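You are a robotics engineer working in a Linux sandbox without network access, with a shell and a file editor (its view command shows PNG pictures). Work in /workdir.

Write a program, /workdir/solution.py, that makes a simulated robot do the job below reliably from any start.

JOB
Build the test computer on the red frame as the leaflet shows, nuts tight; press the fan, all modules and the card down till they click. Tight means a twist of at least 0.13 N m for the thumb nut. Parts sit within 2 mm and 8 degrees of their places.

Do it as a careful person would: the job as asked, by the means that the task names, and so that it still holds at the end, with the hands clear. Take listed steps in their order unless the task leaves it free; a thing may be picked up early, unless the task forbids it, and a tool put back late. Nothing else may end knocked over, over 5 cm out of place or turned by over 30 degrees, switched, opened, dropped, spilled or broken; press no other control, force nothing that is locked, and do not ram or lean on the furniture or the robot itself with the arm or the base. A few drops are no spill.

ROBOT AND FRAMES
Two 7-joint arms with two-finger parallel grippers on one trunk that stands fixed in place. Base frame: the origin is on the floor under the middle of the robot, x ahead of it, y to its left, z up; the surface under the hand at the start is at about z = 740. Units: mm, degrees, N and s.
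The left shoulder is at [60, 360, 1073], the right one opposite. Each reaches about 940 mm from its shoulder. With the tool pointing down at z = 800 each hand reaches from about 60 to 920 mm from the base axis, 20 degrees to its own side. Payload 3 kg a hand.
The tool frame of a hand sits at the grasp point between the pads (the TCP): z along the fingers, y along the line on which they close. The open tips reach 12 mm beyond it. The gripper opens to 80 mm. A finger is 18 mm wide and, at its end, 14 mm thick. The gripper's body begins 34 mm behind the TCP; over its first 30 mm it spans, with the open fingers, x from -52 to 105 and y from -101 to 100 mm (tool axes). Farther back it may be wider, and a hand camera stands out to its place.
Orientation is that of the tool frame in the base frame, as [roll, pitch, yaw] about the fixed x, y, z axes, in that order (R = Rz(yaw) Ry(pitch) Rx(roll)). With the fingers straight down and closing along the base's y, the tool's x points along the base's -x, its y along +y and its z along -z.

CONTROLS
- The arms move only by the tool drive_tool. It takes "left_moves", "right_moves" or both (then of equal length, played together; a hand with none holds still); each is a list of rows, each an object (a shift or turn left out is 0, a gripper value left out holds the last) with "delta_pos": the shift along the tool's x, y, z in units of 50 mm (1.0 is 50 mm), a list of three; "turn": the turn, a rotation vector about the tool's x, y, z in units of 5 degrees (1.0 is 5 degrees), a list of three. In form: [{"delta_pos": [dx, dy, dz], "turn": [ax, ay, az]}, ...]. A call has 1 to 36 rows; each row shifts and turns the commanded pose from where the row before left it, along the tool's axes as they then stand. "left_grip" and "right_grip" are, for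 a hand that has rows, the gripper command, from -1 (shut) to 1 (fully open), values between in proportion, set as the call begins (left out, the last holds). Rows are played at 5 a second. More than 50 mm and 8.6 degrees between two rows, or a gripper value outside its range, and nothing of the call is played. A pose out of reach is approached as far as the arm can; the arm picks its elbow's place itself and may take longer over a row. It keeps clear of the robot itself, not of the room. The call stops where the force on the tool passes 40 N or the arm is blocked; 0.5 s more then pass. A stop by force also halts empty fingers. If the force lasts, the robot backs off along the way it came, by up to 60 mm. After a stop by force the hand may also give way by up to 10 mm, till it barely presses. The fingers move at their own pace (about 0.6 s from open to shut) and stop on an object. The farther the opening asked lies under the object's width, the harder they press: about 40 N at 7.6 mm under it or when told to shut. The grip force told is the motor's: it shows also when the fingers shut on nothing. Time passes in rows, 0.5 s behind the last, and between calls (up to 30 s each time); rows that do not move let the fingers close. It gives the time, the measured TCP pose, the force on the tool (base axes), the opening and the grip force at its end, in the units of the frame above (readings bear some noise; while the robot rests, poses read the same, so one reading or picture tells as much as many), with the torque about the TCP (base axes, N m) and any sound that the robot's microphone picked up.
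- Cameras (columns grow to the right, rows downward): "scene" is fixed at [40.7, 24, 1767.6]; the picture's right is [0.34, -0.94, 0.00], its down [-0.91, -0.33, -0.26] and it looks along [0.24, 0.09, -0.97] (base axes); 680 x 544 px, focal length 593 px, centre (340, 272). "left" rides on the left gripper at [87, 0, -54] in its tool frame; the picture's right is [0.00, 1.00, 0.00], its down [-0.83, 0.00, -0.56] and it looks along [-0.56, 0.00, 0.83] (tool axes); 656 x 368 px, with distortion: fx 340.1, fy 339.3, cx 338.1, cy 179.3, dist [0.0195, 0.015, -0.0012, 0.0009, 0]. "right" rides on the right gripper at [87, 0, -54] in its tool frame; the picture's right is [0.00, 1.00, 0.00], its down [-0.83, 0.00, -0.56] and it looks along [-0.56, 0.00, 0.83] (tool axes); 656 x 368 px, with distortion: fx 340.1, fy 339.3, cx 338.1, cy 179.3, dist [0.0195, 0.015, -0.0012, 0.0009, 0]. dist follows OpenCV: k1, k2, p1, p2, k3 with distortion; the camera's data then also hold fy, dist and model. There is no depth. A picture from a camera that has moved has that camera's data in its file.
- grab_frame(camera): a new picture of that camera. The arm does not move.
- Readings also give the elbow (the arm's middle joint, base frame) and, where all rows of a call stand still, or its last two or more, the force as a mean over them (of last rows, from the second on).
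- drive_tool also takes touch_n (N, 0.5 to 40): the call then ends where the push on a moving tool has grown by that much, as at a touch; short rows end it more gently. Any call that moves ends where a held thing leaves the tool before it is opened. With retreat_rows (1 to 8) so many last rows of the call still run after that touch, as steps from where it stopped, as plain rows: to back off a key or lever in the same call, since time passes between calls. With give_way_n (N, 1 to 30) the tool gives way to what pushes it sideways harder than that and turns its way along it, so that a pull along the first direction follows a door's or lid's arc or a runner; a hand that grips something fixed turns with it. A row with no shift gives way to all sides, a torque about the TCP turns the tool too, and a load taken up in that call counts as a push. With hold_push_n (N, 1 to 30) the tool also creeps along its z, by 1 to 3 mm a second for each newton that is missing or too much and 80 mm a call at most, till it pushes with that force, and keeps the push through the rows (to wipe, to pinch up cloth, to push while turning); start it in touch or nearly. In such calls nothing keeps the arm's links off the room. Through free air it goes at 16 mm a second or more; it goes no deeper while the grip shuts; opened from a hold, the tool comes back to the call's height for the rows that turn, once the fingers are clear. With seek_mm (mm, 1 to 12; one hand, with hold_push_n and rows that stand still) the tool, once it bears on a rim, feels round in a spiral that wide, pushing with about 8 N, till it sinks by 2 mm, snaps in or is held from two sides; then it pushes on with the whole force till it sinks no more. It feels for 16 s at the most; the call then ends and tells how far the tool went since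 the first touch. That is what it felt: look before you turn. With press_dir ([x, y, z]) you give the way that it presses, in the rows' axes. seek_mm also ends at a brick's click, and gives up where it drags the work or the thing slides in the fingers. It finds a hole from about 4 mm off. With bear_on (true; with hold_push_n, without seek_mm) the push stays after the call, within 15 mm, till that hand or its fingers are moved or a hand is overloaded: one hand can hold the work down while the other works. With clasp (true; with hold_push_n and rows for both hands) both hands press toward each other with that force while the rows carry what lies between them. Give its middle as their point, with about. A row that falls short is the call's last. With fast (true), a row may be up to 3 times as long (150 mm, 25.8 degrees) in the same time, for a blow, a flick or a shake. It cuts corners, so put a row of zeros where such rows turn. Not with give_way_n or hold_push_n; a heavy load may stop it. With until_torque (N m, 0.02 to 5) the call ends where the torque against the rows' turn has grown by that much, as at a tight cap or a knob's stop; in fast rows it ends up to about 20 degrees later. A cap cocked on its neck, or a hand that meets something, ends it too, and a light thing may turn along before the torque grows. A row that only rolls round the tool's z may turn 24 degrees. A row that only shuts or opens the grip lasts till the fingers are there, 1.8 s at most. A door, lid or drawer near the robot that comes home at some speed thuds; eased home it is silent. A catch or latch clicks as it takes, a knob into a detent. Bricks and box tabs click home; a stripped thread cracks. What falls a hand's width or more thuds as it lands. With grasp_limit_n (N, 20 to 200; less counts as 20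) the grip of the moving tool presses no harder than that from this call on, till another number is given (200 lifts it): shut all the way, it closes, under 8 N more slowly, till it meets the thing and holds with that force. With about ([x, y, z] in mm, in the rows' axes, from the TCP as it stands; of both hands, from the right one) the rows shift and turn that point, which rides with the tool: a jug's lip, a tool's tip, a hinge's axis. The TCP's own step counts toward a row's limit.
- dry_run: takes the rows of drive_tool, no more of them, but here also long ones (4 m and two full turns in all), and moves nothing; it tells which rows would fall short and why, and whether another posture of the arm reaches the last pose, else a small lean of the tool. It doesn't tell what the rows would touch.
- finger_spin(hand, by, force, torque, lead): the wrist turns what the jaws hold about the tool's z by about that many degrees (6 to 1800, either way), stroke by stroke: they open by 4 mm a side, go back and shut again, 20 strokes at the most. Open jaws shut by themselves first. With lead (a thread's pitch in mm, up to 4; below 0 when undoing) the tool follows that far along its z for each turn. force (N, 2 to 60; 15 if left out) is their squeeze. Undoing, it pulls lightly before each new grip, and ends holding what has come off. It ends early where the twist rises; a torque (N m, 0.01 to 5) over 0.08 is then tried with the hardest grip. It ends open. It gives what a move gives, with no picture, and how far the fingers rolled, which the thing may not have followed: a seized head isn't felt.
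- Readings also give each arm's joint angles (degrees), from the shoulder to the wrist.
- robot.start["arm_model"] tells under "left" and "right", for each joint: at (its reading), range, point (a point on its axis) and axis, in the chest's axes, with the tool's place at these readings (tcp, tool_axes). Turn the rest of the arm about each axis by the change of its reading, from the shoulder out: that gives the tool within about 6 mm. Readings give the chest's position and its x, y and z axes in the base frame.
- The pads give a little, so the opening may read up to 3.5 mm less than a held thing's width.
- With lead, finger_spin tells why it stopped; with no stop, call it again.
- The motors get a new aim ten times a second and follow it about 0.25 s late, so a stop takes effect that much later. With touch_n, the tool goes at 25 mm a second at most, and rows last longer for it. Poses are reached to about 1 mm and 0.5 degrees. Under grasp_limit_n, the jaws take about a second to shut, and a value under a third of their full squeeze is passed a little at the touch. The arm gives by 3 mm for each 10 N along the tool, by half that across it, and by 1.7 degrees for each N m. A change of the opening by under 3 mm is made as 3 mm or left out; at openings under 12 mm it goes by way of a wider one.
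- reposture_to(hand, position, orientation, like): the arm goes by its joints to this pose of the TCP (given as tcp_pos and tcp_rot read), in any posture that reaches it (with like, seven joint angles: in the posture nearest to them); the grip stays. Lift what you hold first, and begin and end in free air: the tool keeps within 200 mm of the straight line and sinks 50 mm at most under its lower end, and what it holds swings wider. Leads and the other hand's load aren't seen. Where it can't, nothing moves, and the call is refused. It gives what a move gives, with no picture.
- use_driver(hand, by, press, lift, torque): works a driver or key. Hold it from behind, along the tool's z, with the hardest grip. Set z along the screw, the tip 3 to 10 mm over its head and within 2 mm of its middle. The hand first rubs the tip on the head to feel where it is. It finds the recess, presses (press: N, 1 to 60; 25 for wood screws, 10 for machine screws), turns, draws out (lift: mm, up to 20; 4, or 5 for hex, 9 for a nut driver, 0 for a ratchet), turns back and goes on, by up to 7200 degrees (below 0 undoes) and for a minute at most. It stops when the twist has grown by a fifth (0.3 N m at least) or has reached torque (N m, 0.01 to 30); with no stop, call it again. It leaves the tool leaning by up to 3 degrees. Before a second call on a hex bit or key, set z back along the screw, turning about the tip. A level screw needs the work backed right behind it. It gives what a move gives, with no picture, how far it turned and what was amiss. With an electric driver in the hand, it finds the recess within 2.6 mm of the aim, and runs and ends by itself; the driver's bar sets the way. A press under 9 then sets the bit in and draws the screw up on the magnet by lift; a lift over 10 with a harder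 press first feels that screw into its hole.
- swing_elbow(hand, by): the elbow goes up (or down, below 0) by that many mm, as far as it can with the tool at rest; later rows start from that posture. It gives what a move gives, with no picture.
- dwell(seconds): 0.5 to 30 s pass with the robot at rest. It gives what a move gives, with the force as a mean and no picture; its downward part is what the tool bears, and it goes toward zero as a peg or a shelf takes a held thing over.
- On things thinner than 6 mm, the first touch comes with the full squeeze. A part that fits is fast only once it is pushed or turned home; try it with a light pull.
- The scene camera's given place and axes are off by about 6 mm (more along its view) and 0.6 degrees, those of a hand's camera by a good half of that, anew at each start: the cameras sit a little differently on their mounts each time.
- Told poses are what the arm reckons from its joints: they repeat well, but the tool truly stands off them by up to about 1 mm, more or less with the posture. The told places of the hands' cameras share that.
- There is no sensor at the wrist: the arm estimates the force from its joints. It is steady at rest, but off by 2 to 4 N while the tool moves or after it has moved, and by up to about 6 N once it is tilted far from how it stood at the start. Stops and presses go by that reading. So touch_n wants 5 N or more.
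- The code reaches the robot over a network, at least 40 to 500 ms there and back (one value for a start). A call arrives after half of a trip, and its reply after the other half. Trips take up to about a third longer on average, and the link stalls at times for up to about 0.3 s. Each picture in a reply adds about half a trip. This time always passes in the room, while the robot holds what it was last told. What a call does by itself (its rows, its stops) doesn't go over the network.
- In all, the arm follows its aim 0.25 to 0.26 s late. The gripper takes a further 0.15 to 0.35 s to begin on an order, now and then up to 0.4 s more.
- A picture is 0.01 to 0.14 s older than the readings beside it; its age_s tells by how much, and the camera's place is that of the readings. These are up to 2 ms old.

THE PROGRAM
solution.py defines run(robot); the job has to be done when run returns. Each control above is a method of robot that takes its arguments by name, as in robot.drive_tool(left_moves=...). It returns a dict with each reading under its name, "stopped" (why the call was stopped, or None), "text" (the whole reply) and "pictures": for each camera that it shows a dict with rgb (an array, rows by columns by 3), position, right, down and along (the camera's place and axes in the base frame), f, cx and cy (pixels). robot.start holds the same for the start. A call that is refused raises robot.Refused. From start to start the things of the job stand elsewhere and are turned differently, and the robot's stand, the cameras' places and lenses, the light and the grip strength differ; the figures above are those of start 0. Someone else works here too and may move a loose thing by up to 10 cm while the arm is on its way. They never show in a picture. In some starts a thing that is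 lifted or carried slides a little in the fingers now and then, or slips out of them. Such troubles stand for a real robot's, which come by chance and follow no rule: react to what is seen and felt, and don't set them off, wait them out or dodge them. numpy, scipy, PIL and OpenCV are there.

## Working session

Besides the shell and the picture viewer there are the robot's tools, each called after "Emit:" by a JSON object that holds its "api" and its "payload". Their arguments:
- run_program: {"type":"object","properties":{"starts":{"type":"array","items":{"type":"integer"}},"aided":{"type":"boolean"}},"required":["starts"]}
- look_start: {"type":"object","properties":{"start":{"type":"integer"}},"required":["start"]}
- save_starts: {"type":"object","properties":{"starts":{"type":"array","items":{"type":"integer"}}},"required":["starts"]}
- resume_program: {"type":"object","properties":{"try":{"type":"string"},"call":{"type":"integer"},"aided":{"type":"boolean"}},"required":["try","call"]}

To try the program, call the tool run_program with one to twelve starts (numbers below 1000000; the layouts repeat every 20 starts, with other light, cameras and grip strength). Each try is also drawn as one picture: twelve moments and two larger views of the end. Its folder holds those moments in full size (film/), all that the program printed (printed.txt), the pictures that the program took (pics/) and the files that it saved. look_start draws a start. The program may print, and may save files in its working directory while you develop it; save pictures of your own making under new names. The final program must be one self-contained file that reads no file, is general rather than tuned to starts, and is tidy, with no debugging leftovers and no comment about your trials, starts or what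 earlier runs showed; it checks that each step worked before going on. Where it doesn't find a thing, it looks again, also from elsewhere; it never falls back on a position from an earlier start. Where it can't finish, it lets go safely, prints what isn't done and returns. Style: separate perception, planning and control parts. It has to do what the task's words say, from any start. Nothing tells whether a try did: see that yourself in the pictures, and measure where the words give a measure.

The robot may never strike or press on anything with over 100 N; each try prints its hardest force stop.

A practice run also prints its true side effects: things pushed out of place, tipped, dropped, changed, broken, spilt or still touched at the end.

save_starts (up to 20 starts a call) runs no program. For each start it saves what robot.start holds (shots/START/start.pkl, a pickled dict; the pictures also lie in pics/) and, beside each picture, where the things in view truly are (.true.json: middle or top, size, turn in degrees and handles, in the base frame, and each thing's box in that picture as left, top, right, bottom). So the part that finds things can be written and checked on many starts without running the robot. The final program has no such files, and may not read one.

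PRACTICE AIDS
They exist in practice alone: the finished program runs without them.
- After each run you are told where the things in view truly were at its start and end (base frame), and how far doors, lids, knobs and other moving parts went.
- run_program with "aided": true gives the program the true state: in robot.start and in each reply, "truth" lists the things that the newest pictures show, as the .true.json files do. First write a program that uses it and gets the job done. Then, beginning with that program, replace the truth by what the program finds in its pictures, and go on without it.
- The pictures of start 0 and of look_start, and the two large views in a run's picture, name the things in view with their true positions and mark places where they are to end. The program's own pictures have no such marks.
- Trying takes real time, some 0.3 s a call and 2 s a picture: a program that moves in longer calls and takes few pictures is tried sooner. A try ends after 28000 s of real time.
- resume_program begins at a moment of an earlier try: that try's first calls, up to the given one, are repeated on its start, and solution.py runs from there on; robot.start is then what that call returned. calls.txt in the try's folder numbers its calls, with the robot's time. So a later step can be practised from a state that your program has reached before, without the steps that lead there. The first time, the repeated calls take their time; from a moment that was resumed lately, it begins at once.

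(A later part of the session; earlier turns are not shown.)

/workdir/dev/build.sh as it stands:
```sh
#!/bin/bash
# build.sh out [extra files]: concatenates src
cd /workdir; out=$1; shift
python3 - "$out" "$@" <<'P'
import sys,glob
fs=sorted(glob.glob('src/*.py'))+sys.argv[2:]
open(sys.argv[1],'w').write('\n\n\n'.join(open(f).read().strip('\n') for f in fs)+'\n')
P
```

```bash
cd /workdir; cat src/60_arm.py src/75_fitting.py
```

```text
# ----------------------------------------------------------------------------
# Control, first part: one arm with its gripper and camera, and its travels
# ----------------------------------------------------------------------------

PARKING = {"left": placed(DOWN, (330, 620, 1030)), "right": placed(DOWN, (330, -620, 1030))}


class Trouble(Exception):
    """Something did not go as planned."""


class Refusal(Trouble):
    """The robot has refused a call."""


class Astray(Trouble):
    """The frame is not where it was."""


class Lost(Trouble):
    """A part is not where it was thought to be; it should be sought round these points."""

    def __init__(self, message, *points):
        super().__init__(message)
        self.points = points


class Arm:
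    def __init__(self, robot, side, readings):
        self.robot, self.side, self.readings = robot, side, readings
        chest = frame_from(*readings["chest axes"][1:], readings["chest position"])
        self.kinematics = Kinematics(readings["arm_model"][side], chest)
        self.inward = 1 if side == "right" else -1  # the sense of a yaw toward the other arm
        self.lens = Lens()
        self.mount = inverse(self.pose) @ Shot(readings["pictures"][side], self.lens).told
        self.held = self.pinch = None  # the part in the fingers, posed in the tool's axes, and how it is held
        self.home = None  # where the held part can be put back
        self.parked = self.short = False  # whether it is out of the way, and whether its last rows were out of reach
        self.barred = []  # poses that it has failed to reach
        self.firm = self.examined = False  # whether the held part's pose is known, and borne out from the side
        self.clicked = False
        self.idle = np.zeros(3)  # the force that was read just before the held part touched down

    def reading(self, name):
        return np.array(self.readings[f"{self.side}_{name}"], float)

    @property
    def pose(self):
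        pose = shift(*self.reading("tcp_pos"))
        pose[:3, :3] = Rotation.from_euler("xyz", self.reading("tcp_rot"), degrees=True).as_matrix()
        return pose

    @property
    def angles(self):
        return self.reading("joint angles")

    @property
    def roll_to_middle(self):
        """The roll of the tool that brings the last joint to the middle of its range."""
        return self.kinematics.sense * ((self.kinematics.low + self.kinematics.high) / 2 - self.angles)[6]

    @property
    def gap(self):
        return float(self.reading("finger_gap"))

    @property
    def grip(self):
        return Grip(self.pinch, inverse(self.held.pose), 0)

    def call(self, control, **arguments):
        try:
            reply = getattr(self.robot, control)(**arguments)
        except self.robot.Refused as refusal:
            raise Refusal(f"{control} was refused: {refusal}") from refusal
        self.readings.update(reply)
        self.clicked |= any(line.startswith("heard") and ("snap" in line or "click" in line)
                            for line in reply["text"].splitlines())
        if self.held and "left the tool" in str(reply["stopped"]):
            self.lose()
        return reply

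    def lose(self):
        kind, self.held, self.pinch = self.held.kind, None, None
        raise Lost(f"the {kind.name} is no longer in the hand", self.pose[:3, 3], self.home[:3, 3])

    def drive(self, rows, gap=None, **options):
        """Plays rows, and tells whether nothing stopped them."""
        if gap is not None:
            options[f"{self.side}_grip"] = float(np.clip(gap / 40 - 1, -1, 1))
        for i in range(0, len(rows), 36):
            reply = self.call("drive_tool", **{f"{self.side}_moves": rows[i:i + 36]}, **options)
            self.short = "out of reach" in reply["text"]
            if reply["stopped"] or self.short:
                return False
        return True

    def rows_to(self, goal, stride=40.0):
        """Rows along a straight line from where the tool stands."""
        step = difference(goal, self.pose)
        count = int(max(np.linalg.norm(step[:3]) / stride, np.linalg.norm(step[3:]) / 7)) + 1
        poses = poses_between(self.pose, goal, count)
        moves = [inverse(a) @ b for a, b in zip(poses, poses[1:])]
        return [{"delta_pos": (move[:3, 3] / 50).tolist(), "turn": (rotation_vector(move) / 5).tolist()}
                for move in moves]

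    def glide(self, goal, stride=40.0, **options):
        """Goes straight toward a pose, and tells whether nothing stopped the tool."""
        return self.drive(self.rows_to(goal, stride) + [{}], **options)

    def move(self, goal, stride=40.0, **options):
        """Goes straight to a pose through what should be free air."""
        if np.linalg.norm(difference(goal, self.pose)) < 2 and options.get("gap") is None:
            return
        for _ in range(2):
            if not self.glide(goal, stride, **options):
                break
            if np.linalg.norm(difference(goal, self.pose)) < 6:
                return
        self.barred += [goal] * self.short
        raise Trouble(f"the {self.side} hand was stopped on its way")

    def settle(self, goal, within=0.35):
        """Corrects the pose in small steps, as the joints stick a little."""
        lever = np.radians(self.held.shape.radius if self.held else 10)
        for _ in range(8):
            error = difference(goal, self.pose)
            across = np.hypot(np.linalg.norm(error[:2]), lever * error[5])
            if across < within and abs(error[2]) < 1.0 and np.linalg.norm(error[3:]) < 0.6:
                return
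            large = np.linalg.norm(error[:3]) > 1.5 or np.linalg.norm(error[3:]) > 1.0
            self.glide(nudged(self.pose, error * (1.0 if large else 0.6)))
            within += 0.04

    def touch_down(self, depth, force):
        """Goes straight down till the tool meets this force, by depth at the most."""
        self.idle = self.reading("force")
        self.drive(self.rows_to(raised(self.pose, -depth), 2.0), touch_n=force)

    def lean(self, plumb, down):
        """One small step under load, which also takes back the drift and the tilt that the load brings."""
        error, force = 0.7 * difference(plumb, self.pose), (self.reading("force") - self.idle)[:2]
        aside = np.clip(error[:2] + 0.12 * (force - np.clip(force, -2, 2)), -1, 1)
        return self.drive(self.rows_to(nudged(self.pose, np.r_[aside, -down, error[3:]])) + [{}, {}])

    def bear(self, force, limit):
        """Presses down ever harder toward a pose, till this force is read, a click is heard, or the tool is there."""
        for _ in range(16):
            missing = force - self.reading("force")[2]
            if self.clicked or missing < 1 or self.pose[2, 3] < limit[2, 3]:
                return
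            if not self.lean(limit, np.clip(0.3 * missing, 0.8, 3.5)):
                return

    def relieve(self):
        """Comes up till the tool barely presses."""
        plumb = self.pose
        for _ in range(5):
            load = (self.reading("force") - self.idle)[2]
            if load < 4.5 or not self.lean(plumb, -0.3 * load):
                return

    def swing(self, goal):
        """Goes by the joints to a pose in free air, ending in its best posture; tells whether there was a way."""
        try:
            reply = self.call("reposture_to", hand=self.side, position=goal[:3, 3].tolist(),
                              orientation=Rotation.from_matrix(goal[:3, :3]).as_euler("xyz", degrees=True).tolist(),
                              like=self.kinematics.posture(goal)[0].tolist())
        except Refusal:
            return False
        if reply["stopped"]:
            raise Trouble(f"the {self.side} arm was stopped in its swing")
        return True

    def set_gap(self, gap):
        self.drive([{}], gap=gap)

    def let_go(self, gap):
        self.set_gap(gap)
        self.held = self.pinch = None

    def look(self):
        """A shot whose camera is tied to the TCP's reading, so that both share the arm's error."""
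        shot = Shot(self.call("grab_frame", camera=self.side)["pictures"][self.side], self.lens)
        shot.tool = placed(shot.told @ inverse(self.mount), self.pose[:3, 3])
        shot.told = shot.tool @ self.mount
        shot.riders = [Body(fingers(round(self.gap)), shot.tool)]
        return shot


class Pilot:
    """Takes one hand at a time from place to place, with the other out of its way."""

    def __init__(self, navigator):
        self.navigator = navigator

    def go(self, arm, goal, gap=None):
        for other in self.navigator.arms:
            if other is not arm:
                self.park(other)
        self.travel(arm, goal, gap)

    def park(self, arm):
        if not arm.parked:
            self.travel(arm, PARKING[arm.side])
            arm.parked = True

    def travel(self, arm, goal, gap=None):
        arm.parked = False
        if not self.navigator.straight(arm, goal):
            arm.move(self.navigator.perch(arm, arm.pose))
            perch = self.navigator.perch(arm, goal)
            if not self.swing(arm, perch):
                arm.move(self.navigator.porch(arm, arm.pose))
                if not self.swing(arm, self.navigator.porch(arm, perch)):
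                    arm.barred.append(goal)
                    raise Trouble(f"the {arm.side} arm found no way")
                arm.move(perch)
        arm.move(goal, gap=gap)

    def swing(self, arm, goal):
        return any(all(arm.swing(station) for station in route) for route in self.navigator.routes(arm, goal))
# ----------------------------------------------------------------------------
# Control, fourth part: putting a held part in its seat and making it fast
# ----------------------------------------------------------------------------

HUNT = [(0, 0), (0, 0.9), (0, -0.9), (1.3, 0), (-1.3, 0)]  # where to aim beside a seat, try by try
PITCH = 0.7  # of the studs' thread
TWIST = 0.22  # N m, well over what counts as tight
STROKE = 288


class Fitter:
    def __init__(self, handler, surveyor):
        self.handler, self.surveyor = handler, surveyor
        self.pilot, self.planner, self.scene = handler.pilot, handler.planner, handler.scene
        self.arm = self.placed = None  # a part that is in its seat but not yet checked, and who put it there
        self.fast = False

    def preview(self, arm, grip, step):
        """Looks at the frame with the empty hand, from where that will hold the board, which hides the frame."""
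        shots = []
        for height in (130, 60):
            self.pilot.go(arm, raised(self.scene.seat(step) @ grip.pose, height), WIDEST)
            shots.append(arm.look())
            if not refit_base(self.scene.frame, shots, self.scene):
                raise Astray("the frame is not where it was")

    def put(self, arm, step):
        """Brings the held part into its seat, and tells whether that could be done as it is held."""
        cost, alike = self.planner.seating(arm, arm.grip, step, arm.pose, slack=12)
        if cost == np.inf or not self.enter(arm, step, alike):
            return False
        if step.fastening != "screw" and self.left_to_go(arm, step) > 1.5:
            arm.bear(20 if step.fastening else 25, self.plumb(arm, step, alike))
        height = self.left_to_go(arm, step) if step.fastening else 0
        self.arm, self.fast = arm, arm.clicked or not step.fastening
        self.placed = Part(step.kind, raised(self.scene.seat(step) @ alike, height))
        self.scene.built.append(self.placed)
        return True

    def goal(self, arm, step, alike, height=0.0):
        return raised(self.scene.seat(step) @ alike @ arm.grip.pose, height)

    def plumb(self, arm, step, alike):
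        """A pose straight under the hand, a little deeper than the seat."""
        goal = self.goal(arm, step, alike, -2)
        return placed(goal, (*arm.pose[:2, 3], goal[2, 3]))

    def left_to_go(self, arm, step):
        """How high the held part stands over its seat."""
        middle = step.kind.shape.bounds.mean(0)
        return float(apply(arm.pose @ arm.held.pose, middle)[2] - apply(self.scene.seat(step), middle)[2])

    def sight(self, arm, step, shots):
        """Looks at the held part and at what it is to go on."""
        shots = [*shots, self.handler.watch(arm)]
        base = self.scene.base(step)
        if step.kind is not BOARDS and not refit_base(self.scene.landmark if step.base else base, shots, self.scene):
            raise Astray("the computer is not where it was")
        if step.base is SINKS:
            fit(base, shots, np.array([0.5, 0.5, 0.1, 0.1, 0.1, 1.0]), self.scene.bodies, (4, 2))
        return shots

    def entered(self, arm, step, goal):
        deep = self.left_to_go(arm, step) < max(step.mouth - (1.5 if step.fastening == "click" else 2.4), 1.7)
        return arm.clicked or deep and np.linalg.norm(difference(goal, arm.pose)[3:]) < 3

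    def enter(self, arm, step, alike):
        """Brings the part into the mouth of its seat, feeling round for it where it meets a rim."""
        self.pilot.go(arm, self.goal(arm, step, alike, step.mouth + 45))
        shots = self.sight(arm, step, [])
        for x, y in HUNT:
            if not arm.firm or self.planner.strain(arm, self.goal(arm, step, alike)) == np.inf:
                break
            arm.move(self.goal(arm, step, alike, step.mouth + 5), stride=20, touch_n=20)
            self.sight(arm, step, shots)
            if not arm.firm:
                break
            goal, shots = self.goal(arm, step, alike, step.mouth + 3), []
            arm.settle(shift(*x * unit(np.cross(goal[:3, 1], -UP)) + y * goal[:3, 1]) @ goal)
            arm.touch_down(self.left_to_go(arm, step) + 5, 14)
            if not self.entered(arm, step, goal) and self.left_to_go(arm, step) < step.mouth - 0.3:
                arm.bear(24, placed(goal, (*goal[:2, 3], arm.pose[2, 3] - 3)))
            if not self.entered(arm, step, goal) and not step.kind.thin:
                arm.relieve()
                arm.drive([{}] * 3, hold_push_n=12, seek_mm=3, press_dir=(-UP @ arm.pose[:3, :3]).tolist())
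            if self.entered(arm, step, goal):
                return True
            arm.relieve()
            arm.move(placed(goal, (*arm.pose[:2, 3], goal[2, 3] + 4)), stride=5)
        arm.move(raised(arm.pose, 30))
        return False

    def secure(self, step):
        """Makes the placed part fast, lets it go and checks it: by the click, by the twist, or else by eye."""
        arm, part = self.arm, self.placed
        if not self.fast:
            self.fast = self.screw(arm, step) if step.fastening == "screw" else self.press(arm, part)
        self.release(arm)
        if not self.fast:
            raise Trouble(f"the {step.kind.name} does not get fast")
        part.pose = placed(part.pose, (*part.pose[:2, 3], self.scene.seat(step)[2, 3])) if step.fastening else part.pose
        if not step.fastening:
            self.inspect(arm, part)
        self.placed = None

    def release(self, arm):
        """Takes the load off the placed part, lets it go, and draws the hand up."""
        if arm.pose[2, 3] < self.placed.cloud[:, 2].max() + 25:
            arm.relieve()
        if arm.held:
            roomy = hand_room(arm.pose, arm.grip.release, self.scene.obstacles(self.placed)) > 0.3
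            arm.let_go(arm.grip.release if roomy else arm.pinch.width + 2.2)
        if arm.pose[2, 3] < self.placed.cloud[:, 2].max() + 25:
            arm.move(raised(arm.pose, 15), stride=5, touch_n=25)
            arm.move(raised(arm.pose, 35))

    def inspect(self, arm, part):
        """Looks whether the placed part is in its seat, also from farther off and from the side."""
        if sits(part, arm.look(), self.scene):
            return
        shots = []
        for view in ((130 + part.shape.radius, 34, 0), (130 + part.shape.radius, 10, 70 * arm.inward)):
            shots += self.surveyor.views(arm, (part.middle, *view))
            if shots and sits(part, shots[-1], self.scene):
                return
        take_back(part, shots, self.scene)
        self.placed = None
        raise Lost(f"the {part.kind.name} does not sit in its seat", part.middle)

    def regrip(self, arm, part):
        """Takes hold of the placed part again, over its middle."""
        plan = self.planner.regrip(arm, part)
        if plan.grip is None:
            raise Trouble(f"the {part.kind.name} cannot be held in its seat")
        self.pilot.go(arm, backed(part.pose @ plan.grip.pose, HOVER), plan.opening)
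        self.inspect(arm, part)
        self.pilot.go(arm, backed(part.pose @ plan.grip.pose, HOVER), plan.opening)
        self.handler.close_on(arm, part, plan.grip)

    def press(self, arm, part):
        """Presses a part with the shut fingertips till it clicks: steadily, and then with a short thrust on top."""
        self.release(arm)
        self.pilot.go(arm, raised(self.planner.pressing(arm, part), 35), 0)
        self.inspect(arm, part)
        goal = self.planner.pressing(arm, part)
        self.pilot.go(arm, raised(goal, 10), 0)
        arm.settle(raised(goal, 8), 0.7)
        arm.touch_down(14, 14)
        for thrust in (7, 9, 11, 13):
            arm.bear(33, raised(goal, -8))
            if not arm.clicked and arm.pose[2, 3] > goal[2, 3] - 8:
                arm.drive(arm.rows_to(raised(arm.pose, -thrust)) + [{}])
            if arm.clicked:
                return True
        return False

    def screw(self, arm, step):
        """Runs the nut down its stud in long strokes of the wrist, then tightens it; tells whether it is tight."""
        if not arm.held:
            self.regrip(arm, self.placed)
        nut, width = apply(arm.pose @ arm.held.pose, (0, 0, 0)), arm.pinch.width
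        strokes = 7 if self.left_to_go(arm, step) > 3 else 0

        def upright():
            return frame_from(arm.pose[:3, 1], -UP, (*nut[:2], self.placed.pose[2, 3] + 10.5))

        def roll(angle):
            count = int(abs(angle) / 24.01) + 1
            return [{"turn": [0, 0, angle / count / 5]}] * count

        arm.relieve()
        arm.let_go(width + 5.5)
        for _ in range(strokes):
            if not arm.drive([{}] + arm.rows_to(upright()) + roll(arm.roll_to_middle - STROKE / 2), gap=width + 5.5):
                return False
            arm.settle(upright(), 0.6)
            if not arm.drive([{}, {}] + roll(STROKE), gap=width - 3, until_torque=0.35):
                break
            self.placed.pose = raised(self.placed.pose, -PITCH * STROKE / 360)
        arm.drive([{}] + arm.rows_to(upright()) + roll(arm.roll_to_middle), gap=width + 5.5)
        for _ in range(3):
            reply = arm.call("finger_spin", hand=arm.side, by=1080, lead=PITCH, torque=TWIST)
            if "torque asked" in str(reply["stopped"]) + reply["text"]:
                return True
        return False
```

```bash
cd /workdir; cat dev/hooks.py dev/x_drop.py; cat dev/seg.sh; cat dev/ov; cat dev/sub.py
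```

```text
# ---- dev hooks (not in the final program) ----
import pickle,time,traceback,os
from PIL import Image
LOG=open('log.txt','w');G=dict(calls=0,n=0,t0=time.time(),depth=0)
np.set_printoptions(precision=1,suppress=True,linewidth=200)
def log(*a): print('%4d %4.0f'%(G['calls'],G['R']['clock']),' '*G['depth'],*a,file=LOG,flush=True)
NAMES={'nylon spacer':SPACERS,'thumb nut':NUTS,'blue main board':BOARDS,'processor':PROCESSORS,'alloy heat sink':SINKS,'test drive':DRIVES,'clock cell':CELLS,'cooler fan':FANS,'green memory module':MEMORIES,'power module':POWERS,'network card':CARDS}
def truth(part):
    t=[x for x in G['R'].get('truth') or [] if NAMES.get(x['name']) is getattr(part,'kind',0)]
    if not t: return ''
    t=min(t,key=lambda x:np.linalg.norm(np.array(x['centre'])-part.middle));return 'TRUE%s t%s y%s'%(np.array(t['centre'])-part.middle,t['tilt'],t['yaw'])
def draw(shot,bodies,others=(),zoom=(480,320),pad=25):
    T=[Trace(shot,b,list(others)+list(bodies)+shot.riders) for b in bodies]
    px=np.concatenate([shot.project(apply(t.body.pose,t.local)) for t in T])
    if len(px): lo=np.maximum(px.min(0)-pad,0).astype(int);hi=np.minimum(px.max(0)+pad,shot.size).astype(int)
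    else: lo,hi=np.zeros(2,int),shot.size
    zoom=min(zoom[0]/(hi-lo)[0],zoom[1]/(hi-lo)[1])
    im=(np.clip(shot.raw*shot.lens.balance,0,1)**0.75*255).astype('uint8')[lo[1]:hi[1],lo[0]:hi[0]]
    im=cv2.resize(im,None,fx=zoom,fy=zoom,interpolation=cv2.INTER_CUBIC)
    for t in T:
        if not len(t.local): continue
        t.search(2);e=t.errors()[0];p=(shot.project(apply(t.body.pose,t.local))-lo+0.5)*zoom-0.5
        for q,ee,w,wo in zip(p,e,t.weight,t.worth):
            cv2.circle(im,(int(round(q[0])),int(round(q[1]))),1,(0,255,0) if abs(ee)<1 and w>0.3*wo else (255,0,255),-1 if wo>0.5 else 1)
    return im
def show(tag,shot,bodies,others=(),**k):
    Image.fromarray(draw(shot,bodies,others,**k)).save('d%04d_%s.jpg'%(G['calls'],tag.replace(' ','')),quality=88)
def nm(b): return b.kind.name.split()[-1] if hasattr(b,'kind') else 'frame'
class Count:
    def __init__(s,r,start): s.r=r;s.start=start;s.Refused=r.Refused
    def __getattr__(s,n):
        def f(**k):
            G['calls']+=1
            try: r=getattr(s.r,n)(**k)
            except s.r.Refused as e: log('REFUSED',n,str(e)[:150]);raise
            ex=[l for l in r['text'].split('\n') if not l.startswith(('clock','left_','right_','chest','left joints','right joints','truth','stops so far')) and 'by as much as was asked' not in l and n!='grab_frame']
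            G['R'].update(r)
            if ex: log('!',n,[l[:130] for l in ex])
            return r
        return f
def around_(owner,name):
    def deco(h):
        f=owner[name] if isinstance(owner,dict) else getattr(owner,name)
        static=not isinstance(owner,dict) and isinstance(owner.__dict__[name],staticmethod)
        w=lambda *a,**k:h(f,*a,**k)
        if isinstance(owner,dict): owner[name]=w
        else: setattr(owner,name,staticmethod(w) if static else w)
    return deco
GL=globals()
@around_(GL,'calibrate')
def _(f,lens,shots,level):
    r=f(lens,shots,level);log('calib %.2f %.2f'%r,difference(lens.offset,np.eye(4)),level.pose[:3,3],'%.2f'%bearing(level.pose[:3,0]),len(shots));return r
@around_(GL,'take_stock')
def _(f,shots,scene,held,wanted=None):
    dump('stock%04d'%G['calls'],(shots,scene,held));old=list(scene.loose);f(shots,scene,held,wanted)
    log('stock -',[nm(p) for p in old if p not in scene.loose],'+',' '.join('%s(%d,%d t%d s%d)'%(nm(p),*p.middle[:2],p.tilt,p.score*100) for p in scene.loose if p not in old),'n',len(scene.loose)+len(scene.built)+len(held))
@around_(GL,'relocate')
def _(f,part,shot,scene,anew=True):
    if DUMP: dump('reloc%04d'%G['calls'],(part,shot,scene,anew))
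    p=part.pose;r=f(part,shot,scene,anew);log('reloc',nm(part),'%.2f'%seen_in(shot,part,scene.bodies),difference(part.pose,p),'t%d'%part.tilt,truth(part));show('r_'+nm(part),shot,[part],scene.bodies);return r
@around_(GL,'refit_held')
def _(f,held,shot):
    if DUMP: dump('held%04d'%G['calls'],(held,shot))
    p=held.pose;r=f(held,shot);h=shot;log('held %.2f'%seen_in(h,held,[]),difference(held.pose,p),held.pose[:3,3],'ends %s'%ends_show(held,h) if edge_on(held) else '');show('h_'+nm(held),h,[held]);return r
@around_(GL,'seek_held')
def _(f,held,shot,gain):
    if DUMP: dump('seek%04d'%G['calls'],(held,shot))
    p=held.pose;f(held,shot,gain);log('SEEK %.2f'%seen_in(shot,held,[]),gain,difference(held.pose,p))
    if gain==0: show('x_'+nm(held),shot,[held],pad=60)
@around_(Handler,'examine')
def _(f,s,arm):
    log('EXAMINE firm',arm.firm);r=f(s,arm);log('examined',r,arm.firm,arm.examined);return r
@around_(GL,'refit_base')
def _(f,base,shots,scene):
    if DUMP: dump('base%04d'%G['calls'],(base,shots,scene))
    p=base.pose;r=f(base,shots,scene);d=difference(base.pose,p);log('base',nm(base),'%.2f'%seen_in(shots[-1],base,scene.bodies),d[[0,1,2,5]],'total',difference(scene.frame.pose,scene.mat.pose)[[0,1,2,5]]);show('b_'+nm(base),shots[-1],[base],scene.bodies,zoom=(800,450));return r
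@around_(GL,'sits')
def _(f,part,shot,scene):
    if DUMP: dump('seat%04d'%G['calls'],(part,shot,scene))
    r=f(part,shot,scene);p=Part(part.kind,part.pose);o=[b for b in scene.bodies if b is not part];s=fit(p,[shot],np.array([0.8,0.8,2.5,2,2,2]),o,(6,4,2));log('sits',r,'%.2f'%s,p.middle-part.middle,'t%.1f'%p.tilt,truth(part));show('s_'+nm(p),shot,[p],o);return r
@around_(Handler,'take')
def _(f,s,part,plan):
    t=part.pose@plan.grip.pose;log('take',nm(part),part.middle,'t%d'%part.tilt,plan.arm.side,'cost %.1f lean %d open %d'%(plan.cost,lean_of(t),plan.opening),'rest'*(plan.rest is not None),'handover'*(plan.meeting is not None));return f(s,part,plan)
@around_(Handler,'close_on')
def _(f,arm,part,grip):
    try: return f(arm,part,grip)
    finally: log('closed gap',G.get('shut'),difference(arm.pose,part.pose@grip.pose)[:3],'F',arm.reading('force'))
def off(s,arm,step,p):
    q=p@arm.held.pose;m=step.kind.shape.bounds.mean(0)*(1,1,0);d=min((difference(q@shift(*m),s.scene.seat(step)@a@shift(*m)) for a in step.kind.alike),key=lambda d:np.linalg.norm(d[3:]))
    return '(%.1f %.1f|%.1f %.1f %.2f)'%tuple(d[[0,1,3,4,5]])
def state(arm):
    s,step=G['b'].fitter,G['step']
    return ('left %.1f '%s.left_to_go(arm,step)+off(s,arm,step,arm.pose) if arm.held else str(difference(arm.pose,G.get('goal',np.eye(4)))))+' F%s gap %.1f'%(arm.reading('force'),arm.gap)
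for n_ in ('touch_down','bear'):
    @around_(Arm,n_)
    def _(f,arm,*a,n_=n_):
        c=G['calls'];b=state(arm);f(arm,*a)
        if G['calls']>c: log(n_,G['calls']-c,*([b.split('F')[0],'->'] if n_=='touch_down' else []),state(arm))
@around_(Fitter,'entered')
def _(f,s,arm,step,goal):
    r=f(s,arm,step,goal)
    if G.get('seek'): log('after seek',r,state(arm))
    G['seek']=False;return r
@around_(Arm,'drive')
def _(f,arm,rows,gap=None,**k):
    r=f(arm,rows,gap,**k);G['seek']='seek_mm' in k
    if 'until_torque' in k: log('stroke',r,state(arm),arm.reading('ft_torque').tolist())
    return r
@around_(Arm,'set_gap')
def _(f,arm,gap):
    f(arm,gap)
    if gap==0: G['shut']=arm.gap
@around_(Planner,'pressing')
def _(f,s,arm,part):
    G['goal']=f(s,arm,part);return G['goal']
@around_(Fitter,'screw')
def _(f,s,arm,step):
    if SCREW: return f(s,arm,step)
    return True
@around_(Fitter,'secure')
def _(f,s,step):
    p=s.placed;f(s,step)
    if step.fastening: sits(p,s.arm.look(),s.scene)
    if not SCREW and step.kind is NUTS: p.pose=raised(s.scene.seat(step),4.4)
@around_(Builder,'advance')
def _(f,s,step,attempt):
    try: return f(s,step,attempt)
    except Trouble as t: log('TROUBLE',type(t).__name__,t);raise
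@around_(Builder,'recover')
def _(f,s,t):
    try: return f(s,t)
    except Trouble as t: log('TROUBLE in recovery',t);raise
class P(pickle.Pickler):
    def persistent_id(s,o):
        if isinstance(o,(Kind,Shape,Pinch)):
            return IDS.get(id(o))
    def reducer_override(s,o):
        if isinstance(o,Shot):
            d=dict(o.__dict__);d['raw']=(d['raw']*255+.5).astype('uint8') if d['raw'].dtype!=np.uint8 else d['raw'];return (dict,(dict(d,_cls='Shot'),))
        if isinstance(o,(Body,Lens,Scene,Shape)): return (dict,(dict(o.__dict__,_cls=type(o).__name__),))
        return NotImplemented
OBJ={k:v for k,v in GL.items() if isinstance(v,(Kind,Shape))};IDS={id(v):k for k,v in OBJ.items()}
def dump(name,o):
    import gzip
    with gzip.open(name+'.pk','wb',1) as f: P(f).dump(o)
def load(path):
    import gzip
    u=pickle.Unpickler.__new__(type('U',(pickle.Unpickler,),{'persistent_load':lambda s,k:OBJ[k]}));u.__init__(gzip.open(path));memo={}
    def fix(o):
        if id(o) in memo: return memo[id(o)][0]
        if isinstance(o,dict) and '_cls' in o:
            n=object.__new__(GL[o['_cls']]);memo[id(o)]=n,o;n.__dict__.update({k:fix(v) for k,v in o.items() if k!='_cls'})
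            if isinstance(n,Shot): n.raw=n.raw.astype(np.float32)/255
            return n
        return type(o)(map(fix,o)) if isinstance(o,(list,tuple)) else o
    return fix(u.load())
@around_(Builder,'do')
def _(f,s,step):
    i=STEPS.index(step);G['step']=step
    if i<G.get('first',0) or i>LAST or i in SKIP: return
    for p in s.scene.loose: p.shots=[]
    dump('state%02d'%i,(i,G['calls'],s.scene,[(a.lens,a.mount,a.parked) for a in s.arms],[G['R'][k] for k in KEEP]))
    log('=== step',i,step.kind.name,'real %d'%(time.time()-G['t0']));G['depth']=1
    try: return f(s,step)
    finally: G['depth']=0
KEEP=['arm_model']
@around_(Surveyor,'survey')
def _(f,s):
    if not RESUME: return f(s)
    G['first'],G['calls'],sc,A,_=load(RESUME);s.scene.__dict__.update(sc.__dict__)
    for a,(l,m,p) in zip(s.arms,A): a.lens,a.mount,a.parked=l,m,p
def run(robot):
    st=dict(robot.start)
    if RESUME:
        st=pickle.load(open(os.path.dirname(RESUME)+'/start.pkl','rb'));pics=st['pictures'];st.update(robot.start);st['pictures']=pics
    pickle.dump(st,open('start.pkl','wb'));G['R']=dict(st)
    try:
        b=Builder(Count(robot,st));G['b']=b;b.build();log('END real %d'%(time.time()-G['t0']))
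    except Exception: log(traceback.format_exc());raise
# dev test of the recovery: lets go of each kind once on its way, and goes on to the next step where that fails
DROP=dict(done=set(),rng=None,kind=None)
KINDS=globals().get('KINDS') or list(KIT);LIFT=globals().get('LIFT',0.45)
def true_of(kind): return [(np.round(x['centre']).astype(int).tolist(),x['tilt'],x['yaw']) for x in G['R'].get('truth') or [] if NAMES.get(x['name']) is kind]
@around_(Pilot,'travel')
def _(f,s,arm,goal,gap=None):
    if DROP['rng'] is None: DROP['rng']=np.random.default_rng(int(abs(G['R']['clock'])*1000)+int(time.time()))
    rng=DROP['rng'];step=G.get('step')
    if arm.held and arm.held.kind in KINDS and step not in DROP['done'] and (step.kind is not SPACERS or STEPS.index(step)==3):
        DROP['done'].add(step)
        if step.kind is BOARDS and rng.uniform()<0.5: return f(s,arm,goal,gap)
        N=s.navigator;a=N.perch(arm,arm.pose)
        if rng.uniform()<LIFT: mode='lift';arm.move(nudged(arm.pose,difference(a,arm.pose)*rng.uniform(0,1)))
        else:
            mode='swing';arm.move(a);b=N.perch(arm,goal);m=raised(nudged(a,difference(b,a)*rng.uniform(0.05,0.95)),rng.uniform(0,30))
            if N.strain(arm,m)<np.inf: s.swing(arm,m)
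        h=arm.held;DROP['kind']=h.kind;w=arm.gap;arm.held=None
        arm.drive([{}]*4,gap=max(w+8,13));arm.held=h;arm.look()
        log('DROPPED',mode,nm(h),'from',apply(arm.pose,h.middle).round(),true_of(h.kind));arm.lose()
    return f(s,arm,goal,gap)
@around_(GL,'take_stock')
def _(f,shots,scene,held,wanted=None):
    f(shots,scene,held,wanted)
    if DROP['kind']: log('truth',nm(Part(DROP['kind'],np.eye(4))),true_of(DROP['kind']))
@around_(Builder,'advance')
def _(f,s,step,attempt):
    if attempt>=7 or G.get('nosight',0)>=2: raise Trouble('given up')
    try: return f(s,step,attempt)
    except Trouble as t:
        G['nosight']=G.get('nosight',0)+('in sight' in str(t));raise
@around_(Builder,'do')
def _(f,s,step):
    G['nosight']=0;DROP['kind']=None;c=G['calls']
    try:
        f(s,step)
        if DROP['kind']: log('RECOVERED',step.kind.name,G['calls']-c)
    except Trouble as t:
        log('NOT RECOVERED',step.kind.name,t)
        if step.kind in (BOARDS,SPACERS): raise SystemExit
        for arm in s.arms:
            if arm.held:
                try: s.handler.put_back(arm)
                except Trouble: arm.let_go(40)
        s.fitter.placed=None
        if not any(p.kind is step.kind for p in s.scene.loose): KIT[step.kind]-=1
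        if step.kind is SINKS: SKIP.append(12)
seg () 
{ 
    awk -v a=$2 -v b=$3 '$1>=a && $1<=b' $(ls -d runs/*_start$1 | tail -1)/log.txt | sed -E 's/^ *([0-9]+) +[0-9]+ +/\1 /' | grep -v "^[0-9]* \(gap\|base\|truth spacer\)" | cut -c1-${4:-170}
}
#!/bin/bash
# overview of a log: steps and troubles, repeated lines folded
for d in "$@"; do echo "#### $d"; grep -E "TROUBLE|Trace|Error|END|===|REFUSED|thud|pop|crack" /workdir/runs/$d/log.txt | awk '{k=$3" "$4" "$5" "$6" "$7" "$8" "$9; if ($3=="===") {printf "%s[%s %s@%s/%ss]", (st?"":"\n"), $5,substr($(NF-2),1,4),$1,$2; st=1; p=""} else if (k==p) printf "+"; else {printf "\n  %s", substr($0,1,130); st=0; p=k}} END{print ""}'; done
def sub(p,a,b,n=1):
    p=p if p.startswith('/') else __import__('glob').glob('/workdir/src/'+p+'*')[0] if p[0].isdigit() else '/workdir/'+p
    s=open(p).read();assert a in s,(p,a);open(p,'w').write(s.replace(a,b) if n==0 else s.replace(a,b,n))
def cut(p,a,b,new):
    p=p if p.startswith('/') else __import__('glob').glob('/workdir/src/'+p+'*')[0] if p[0].isdigit() else '/workdir/'+p
    s=open(p).read();i=s.index(a);j=s.index(b,i) if b else len(s);open(p,'w').write(s[:i]+new+s[j:])
```

```bash
cd /workdir; sed -n 95,260p src/30_vision.py; cat dev/tools.py; cat dev/t_plan.py | head -30
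```

```text
    if isinstance(material, str):
        material = MATERIAL_NAMES.index(material)
    ranges = np.array([*MATERIALS.values(), [(-9, 9)] * 3])[material]
    outside = np.maximum(np.maximum(ranges[..., 0] - tints, tints - ranges[..., 1]), 0) / (0.1, 0.14, 0.07)
    return 1 / (1 + (outside ** 2).sum(-1))


def first_hit(bodies, eye, rays):
    """What rays meet first among the bodies: depth, and a row of body, solid, face and material (-1: nothing)."""
    depth, what = np.full(len(rays), np.inf), np.full((len(rays), 4), -1)
    direction = unit(rays)
    for number, body in enumerate(bodies):
        to_body = body.middle - eye
        rows = np.flatnonzero(to_body @ to_body - (direction @ to_body) ** 2 < body.shape.radius ** 2)
        if len(rows):
            distance, solid, face = body.cast(eye, rays[rows])
            nearer = distance < depth[rows]
            depth[rows[nearer]] = distance[nearer]
            what[rows[nearer]] = np.c_[np.full(len(rows), number), solid, face, body.shape.material[solid]][nearer]
    return depth, what


class Trace:
    """The edges of a body that one shot should show, and where the picture has them."""

    def __init__(self, shot, body, others):
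        self.shot, self.body = shot, body
        eye, scene = shot.eye, [body] + [other for other in others if other is not body]
        local, tangent, source = body.shape.edges(apply(inverse(body.pose), eye))
        rays = apply(body.pose, local) - eye
        across = np.cross(rays, tangent @ body.pose[:3, :3].T)
        length = np.linalg.norm(rays, axis=1)
        keep = shot.inside(shot.project(eye + rays), 5) & (np.linalg.norm(across, axis=1) > 0.25 * length)
        local, rays, length, source = local[keep], rays[keep], length[keep], source[keep]
        across = unit(across[keep]) * length[:, None] / shot.focal[0]
        depth, what = map(np.array, zip(*[first_hit(scene, eye, rays + s * across) for s in (-0.15, 0.15)]))
        behind = (depth - 1) * length
        own = (what[..., 0] == 0) & ((np.abs(behind) < 1) | (what[..., 1] == source[:, 0]) & (what[..., 2] == 3))
        own &= behind > -3
        flush = own.all(0) & (what[0, :, 2:] == what[1, :, 2:]).all(1)
        keep = own.any(0) & ~(~own & (behind < -1)).any(0) & ~flush
        self.local, self.source, rays, across = local[keep], source[keep], rays[keep], across[keep]
        near = what[:, keep, 3]
        self.materials = np.array([first_hit(scene, eye, rays + s * across)[1][:, 3] for s in (-2.2, 2.2)])
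        # A crease within one material shows faintly; an edge with another close beside it is read less exactly.
        self.worth = np.where(near[0] == near[1], 0.35, 1.0) * np.where((near == self.materials).all(0), 1.0, 0.4)
        self.variance = EDGE_NOISE ** 2 + self.source[:, 4] * (MODEL_ERROR * shot.focal[0] / length[keep]) ** 2
        self.normal = unit(shot.project(eye + rays + across) - shot.project(eye + rays))
        self.target, self.weight = np.zeros(len(rays)), np.zeros(len(rays))

    def sweep(self, reach):
        """Finds the one shift in the picture that suits all edges best, and tells how well (0 to 1)."""
        if not len(self.local):
            return 0.0
        pixels = self.shot.project(apply(self.body.pose, self.local))
        steps = np.arange(-(reach // 1.5), reach // 1.5 + 1) * 1.5
        shifts = np.stack(np.meshgrid(steps, steps), -1).reshape(-1, 2)
        shifts = shifts[np.linalg.norm(shifts, axis=1) <= reach]
        few = slice(None, None, len(pixels) // 120 + 1)
        places = pixels[few, None] + shifts
        sides = [self.shot.colours(places + s * self.normal[few, None]) for s in (-2.0, 2.0)]
        tints = [tint(side) for side in sides]
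        strength = np.linalg.norm(sides[0] - sides[1], axis=2) / ((tints[0] + tints[1])[..., 2] / 2 + 0.15)
        first, second = self.materials[:, few, None]
        score = self.shot.suit(tints[0], first) * self.shot.suit(tints[1], second) / (1 + (0.15 / (strength + 1e-6)) ** 2)
        total = self.worth[few] @ (score * self.shot.inside(places)) / (self.worth[few].sum() + 3)
        best = (total * (1 - 0.15 * (shifts ** 2).sum(1) / reach ** 2)).argmax()
        self.target, self.weight = ((pixels + shifts[best]) * self.normal).sum(1), self.worth * total[best]
        return float(total[best])

    def search(self, reach):
        """Finds the best edge within reach pixels of each point; over a long reach they all go together."""
        if reach > 8 or not len(self.local):
            self.sweep(reach)
            return
        pixels = self.shot.project(apply(self.body.pose, self.local))
        steps = np.arange(-2 * reach - 5, 2 * reach + 6) / 2
        line = pixels[:, None] + steps[:, None] * self.normal[:, None]
        along = (self.normal[:, ::-1] * (-1, 1))[:, None]
        colours = sum(self.shot.colours(line + s * along) for s in (-1.2, 0, 1.2)) / 3
        tints = tint(colours)
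        slope = np.linalg.norm(colours[:, 2:] - colours[:, :-2], axis=2)[:, 3:-3]
        before, peak, after = slope[:, :-2], slope[:, 1:-1], slope[:, 2:]
        first, second = self.materials[:, :, None]
        suits = self.shot.suit(tints[:, :-10], first) * self.shot.suit(tints[:, 10:], second)
        swapped = likeness(tints[:, :-10], second) * likeness(tints[:, 10:], first)
        suits = suits * np.where(first == second, 1, 1 - 0.5 * swapped / np.maximum(suits, swapped))
        strength = peak / (tints[:, 5:-5, 2] + 0.1)
        score = suits * strength ** 2 / (strength ** 2 + 0.06 ** 2) * ((peak >= before) & (peak > after))
        score = score * self.shot.inside(line[:, 5:-5], 3) * np.where(first == second, 1, 2)
        best = (score * np.exp(-(steps[5:-5] / reach) ** 2)).argmax(1)
        rows = np.arange(len(best))
        a, b, c = before[rows, best], peak[rows, best], after[rows, best]
        fine = np.clip((a - c) / np.minimum(a - 2 * b + c, -1e-6) / 4, -0.25, 0.25)
        self.target = (pixels * self.normal).sum(1) + steps[5:-5][best] + fine
        self.weight = self.worth * np.minimum(score[rows, best], 1)

    def errors(self):
        """Pixels from each edge point to its edge, and how these shrink as the point moves."""
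        points, pose = apply(self.body.pose, self.local), self.shot.pose
        seen = apply(inverse(pose), points)
        slope = np.c_[self.normal, -(self.normal * seen[:, :2]).sum(1) / seen[:, 2]]
        slope = (slope * self.shot.focal[0] / seen[:, 2:]) @ pose[:3, :3].T
        return self.target - (self.shot.project(points) * self.normal).sum(1), slope, points


def levers(slope, points, origin):
    """How pixels change with a shift (mm) and a turn (degrees) about the origin."""
    return np.c_[slope, np.radians(np.cross(points - origin, slope))]


def robust_weights(trace, errors, scale):
    return trace.weight / (1 + (errors / scale) ** 2) ** 2 / trace.variance


def agreement(traces):
    """The share of the expected edges that the pictures show within a pixel."""
    found = sum((trace.weight * np.exp(-trace.errors()[0] ** 2)).sum() for trace in traces)
    return found / (sum(trace.worth.sum() for trace in traces) + 5)


def fit(body, shots, freedom, others=(), reaches=(8, 4, 2, 2), axes=None):
    """Moves a body till its edges lie on those in the shots, and returns their agreement.

    freedom tells how far it may be off (three shifts, three turns), in the base's axes or in those of axes.
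    """
    basis = np.kron(np.eye(2), np.eye(3) if axes is None else axes[:3, :3].T)
    prior = basis.T @ np.diag(1 / np.maximum(freedom, 1e-3) ** 2) @ basis
    start, traces = body.pose, []
    for reach in reaches:
        traces = [Trace(shot, body, [*others, *shot.riders]) for shot in shots]
        for trace in traces:
            trace.search(reach)
        for scale in (reach, reach / 2, max(reach / 3, 0.8)):
            matrix, vector = prior.copy(), prior @ difference(start, body.pose)
            for trace in traces:
                errors, slope, points = trace.errors()
                rows = levers(slope, points, body.pose[:3, 3])
                weighted = rows.T * robust_weights(trace, errors, scale)
                matrix += weighted @ rows
                vector += weighted @ errors
            body.pose = nudged(body.pose, np.linalg.solve(matrix, vector))
    return agreement(traces)


def calibrate(lens, shots, level):
    """Finds a hand camera's offset from the open fingers and from a level body that several shots show."""
    prior = np.diag(1 / np.array([3, 3, 5, 0.4, 0.4, 0.4, 10, 10, 0.5, 0.01, 0.01, 10]) ** 2)
    start = placed(level.pose, (*level.pose[:2, 3], FRAME_TOP))
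    for reach in (30, 6, 3, 2, 2):
        traces = [Trace(shot, level, shot.riders) for shot in shots]
        traces += [Trace(shot, Body(face, shot.tool), []) for shot in shots for face in FINGER_FACES]
        for trace in traces:
            trace.search(reach)
        for scale in (reach, reach / 2, max(reach / 3, 0.8)):
            matrix, vector = prior.copy(), prior @ np.r_[difference(np.eye(4), lens.offset), difference(start, level.pose)]
            for trace in traces:
                errors, slope, points = trace.errors()
                rows = np.c_[-levers(slope, points, trace.shot.eye) @ np.kron(np.eye(2), trace.shot.told[:3, :3]),
                             levers(slope, points, level.pose[:3, 3]) * (trace.body is level)]
                weighted = rows.T * robust_weights(trace, errors, scale) * (1 if trace.body is level else 4)
                matrix += weighted @ rows
                vector += weighted @ errors
            step = np.linalg.solve(matrix, vector)
            lens.offset, level.pose = nudged(lens.offset, step[:6]), nudged(level.pose, step[6:])
    return agreement(traces[:len(shots)]), agreement(traces[len(shots):])
import sys,os,subprocess,glob,pickle,json,time
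sys.path.insert(0,'/workdir/dev')
subprocess.run(['/workdir/dev/build.sh','/tmp/sol.py']);sys.path.insert(0,'/tmp')
from sol import *
import sol
from geo import load_pic
from mont import mont
np.set_printoptions(precision=2,suppress=True,linewidth=170)
def draw(shot,bodies,others=(),zoom=3,pad=15,reach=2,box_=None):
    T=[Trace(shot,b,list(others)+list(bodies)+shot.riders) for b in bodies]
    px=np.concatenate([shot.project(apply(t.body.pose,t.local)) for t in T]) if T else np.zeros((0,2))
    if box_ is None:
        if len(px): lo=np.maximum(px.min(0)-pad,0).astype(int);hi=np.minimum(px.max(0)+pad,shot.size).astype(int)
        else: lo,hi=np.zeros(2,int),shot.size
    else: lo,hi=np.array(box_[:2]),np.array(box_[2:])
    if isinstance(zoom,tuple): zoom=min(zoom[0]/(hi-lo)[0],zoom[1]/(hi-lo)[1])
    im=(np.clip(shot.raw*shot.lens.balance,0,1)**0.75*255).astype('uint8')[lo[1]:hi[1],lo[0]:hi[0]]
    im=cv2.resize(im,None,fx=zoom,fy=zoom,interpolation=cv2.INTER_CUBIC)
    for t in T:
        if not len(t.local): continue
        t.search(reach);e=t.errors()[0];p=(shot.project(apply(t.body.pose,t.local))-lo+0.5)*zoom-0.5
        for q,ee,w,wo in zip(p,e,t.weight,t.worth):
            good=abs(ee)<1 and w>0.3*wo
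            cv2.circle(im,(int(round(q[0])),int(round(q[1]))),1,(0,255,0) if good else (255,0,255),-1 if wo>0.5 else 1)
    return im
def ba_shots(pk,keys=None):
    C=pickle.load(open(pk,'rb'));out={};L=Lens()
    for k,c in C.items():
        out[k]=Shot(dict(rgb=c.rgb,position=c.p,down=c.R[1],along=c.R[2],f=c.K[0,0],fy=c.K[1,1],cx=c.K[0,2],cy=c.K[1,2],dist=c.dist),L)
        out[k].riders=[Body(Shape(box((-200,200),(23.5,60),(90,91),'hole',False)),out[k].pose)]
    return out
def refine(body,shots,others=(),rounds=3,reach=3,names=None,sig=1.0):
    """fits every face of every solid; prints the results"""
    S=body.shape;n=len(S.low);lo0,hi0=S.low.copy(),S.high.copy()
    for it in range(rounds):
        T=[Trace(s,body,list(others)+s.riders) for s in shots];[t.search(reach if it<rounds-1 else 2) for t in T]
        A=[];E=[];W=[]
        for t in T:
            if not len(t.local): continue
            e,g,P=t.errors();g=g@body.pose[:3,:3];i=t.source[:,0].astype(int);f=t.source[:,1:4]
            J=np.zeros((len(e),n,2,3));r=np.arange(len(e));J[r,i,0]=g*(1-f);J[r,i,1]=g*f
            A.append(J.reshape(len(e),-1));E.append(e);W.append(t.weight)
        A,E,W=np.concatenate(A),np.concatenate(E),np.concatenate(W)
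        cur=np.stack([S.low-lo0,S.high-hi0],1).ravel();x=np.zeros(n*6)
        for sc in (3,2,1,0.8):
            w=W/(1+((E-A@x)/sc)**2)**2/0.64;H=(A.T*w)@A+np.eye(n*6)/sig**2
            x=np.linalg.solve(H,(A.T*w)@E-cur/sig**2)
        x=x.reshape(n,2,3);S.low=S.low+x[:,0];S.high=S.high+x[:,1]
    sd=np.sqrt(np.diag(np.linalg.inv(H))).reshape(n,2,3)
    for i in range(n):
        if S.traced[i]:
            print(' ',i,MATERIAL_NAMES[S.material[i]],'  '.join('(%s)'%','.join('%.1f%s'%(v[i,a],'?' if sd[i,k,a]>0.25 else '') for k,v in enumerate((S.low,S.high))) for a in range(3)))
    res=S.low,S.high;S.low,S.high=lo0,hi0
    return res
MOUNT=frame_from([-0.8262,0,-0.5635],[-0.5635,0,0.8262],[86.5,0,-53.7])
def shot_of(f,lens,gap=80):
    s=Shot(load_pic(f),lens);s.tool=s.told@inverse(MOUNT);s.riders=[Body(fingers(gap),s.tool)];s.name=f.split('/')[-1][:-4];return s
def balance(lens,shots,frame):
    pts=apply(frame.pose,[(u,v,-10) for u in np.arange(-150,200,10.) for v in (-125,-115,-105)])
    cs=[]
    for s in shots:
        px=s.project(pts);px=px[s.inside(px,5)&(px[:,1]<260)]
        if len(px): cs.append(s.colours(px[None])[0])
    lens.balance=lens.balance*0.45/np.median(np.concatenate(cs),0)
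def mount_of(start,side):
    s=pickle.load(open(f'/workdir/shots/{start}/start.pkl','rb'))
    T=shift(*s[side+'_tcp_pos']);T[:3,:3]=Rotation.from_euler('xyz',s[side+'_tcp_rot'],degrees=True).as_matrix()
    return inverse(T)@Shot(s['pictures'][side],Lens()).told
def run_shots(run,side,start,gap=80,first=1):
    L=Lens();M=mount_of(start,side);S=[shot_of(f,L) for f in sorted(glob.glob(f'/workdir/runs/{run}/pics/*_{side}.png'))[first:]]
    for s in S: s.tool=s.told@inverse(M);s.riders=[Body(fingers(gap),s.tool)]
    return L,S
def last(n=1): return sorted(glob.glob('/workdir/runs/*'))[-n]
def survey(k):
    """shots, frame, truth of the survey on layout k"""
    P,out,TR=pickle.load(open(glob.glob(f'/workdir/runs/01[45]_start{k}/survey.pkl')[0],'rb'));L={}
    for side,(o,b,_) in out.items(): L[side]=Lens();L[side].offset,L[side].balance=o,b
    S=[]
    for side,p,m in P:
        s=Shot(p,L[side]);s.tool=s.told@inverse(m);s.riders=[Body(fingers(80),s.tool)];s.side=side;S.append(s)
    T={}
    for t in TR: T[t['name'],tuple(np.round(np.array(t['centre'][:2])/3))]=t
    return S,Body(FRAME,out['left'][2]),list(T.values())
def bright(s): return (np.clip(s.raw*s.lens.balance,0,1)**0.8*255).astype('uint8')
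LAYOUTS=[0,1,2,3,4,5,6,7,8,9,10,11,12,13,14,16]

import gzip
OBJ={k:v for k,v in vars(sol).items() if isinstance(v,(Kind,Shape))}
def load(path):
    if not path.startswith('/'): path=sorted(glob.glob('/workdir/runs/'+path+'*'))[0]
    u=pickle.Unpickler.__new__(type('U',(pickle.Unpickler,),{'persistent_load':lambda s,k:OBJ[k]}));u.__init__(gzip.open(path));memo={}
    def fix(o):
        if id(o) in memo: return memo[id(o)][0]
        if isinstance(o,dict) and '_cls' in o:
            n=object.__new__(getattr(sol,o['_cls']));memo[id(o)]=n,o;n.__dict__.update({k:fix(v) for k,v in o.items() if k!='_cls'})
            if isinstance(n,Shot): n.raw=n.raw.astype(np.float32)/255
            return n
        return type(o)(map(fix,o)) if isinstance(o,(list,tuple)) else o
    return fix(u.load())
def save(ims,cols,path='/tmp/m1.png'): mont([(im,None,str(t)) for im,t in ims],path,cols=cols,gamma=1)
from tools import *
class A:
    def __init__(s,side,st):
        chest=frame_from(*st["chest axes"][1:],st["chest position"]);s.side=side;s.kinematics=Kinematics(st["arm_model"][side],chest);s.parked=False;s.barred=[];s.held=None;s.pose=placed(DOWN,(400,0,1000));s.gap=80
def scene_of(k):
    f=f'/tmp/scene{k}.pkl';names={v.name:v for v in KIT}
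    if not os.path.exists(f):
        S,F,T=survey(k);F.pose[2,3]=758;sc=Scene();sc.lay_out(F);V=TopView(S,sc)
        for kind,n in KIT.items(): sc.loose+=find_parts(kind,n,S,V,sc)[:n]
        pickle.dump((F.pose,[(p.kind.name,p.pose) for p in sc.loose]),open(f,'wb'))
    F,P=pickle.load(open(f,'rb'));sc=Scene();sc.lay_out(Body(FRAME,F));sc.loose=[Part(names[n],p) for n,p in P];return sc
def job(k):
    sc=scene_of(k);st=pickle.load(open(f'/workdir/shots/{k}/start.pkl','rb'));arms=[A(s,st) for s in ('left','right')];pl=Planner(Navigator(sc,arms));out=[];t0=time.time()
    for step in STEPS:
        ps=[p for p in sc.loose if p.kind is step.kind];s='-'
        if ps:
            p=ps[0];s=''
            for _ in range(4):
                t1=time.time();P=pl.plan(p,step)
                if P.cost==np.inf: s+='FAIL';break
                s+='%s%d'%(P.arm.side[0].upper(),P.cost)+('^%d'%lean_of(p.pose@P.grip.pose) if lean_of(p.pose@P.grip.pose)>10 else '')+('(%ds)'%(time.time()-t1) if time.time()-t1>5 else '')
                if P.meeting is not None: s+='H x%d'%P.second.grip.pinch.pose[0,3]
                if P.rest is None: break
                t=Part(p.kind,P.rest);s+='>t%d>'%t.tilt;p.pose=settled(t,sc)
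            sc.loose.remove(p)
        sc.built.append(Part(step.kind,sc.seat(step)));out.append(step.kind.name.split()[-1][:3]+':'+s if step.kind not in (SPACERS,NUTS) else s)
    return f'{k} {time.time()-t0:.0f}s '+' '.join(out)
if __name__=='__main__':
    from multiprocessing import Pool
    cv2.setNumThreads(1)
```

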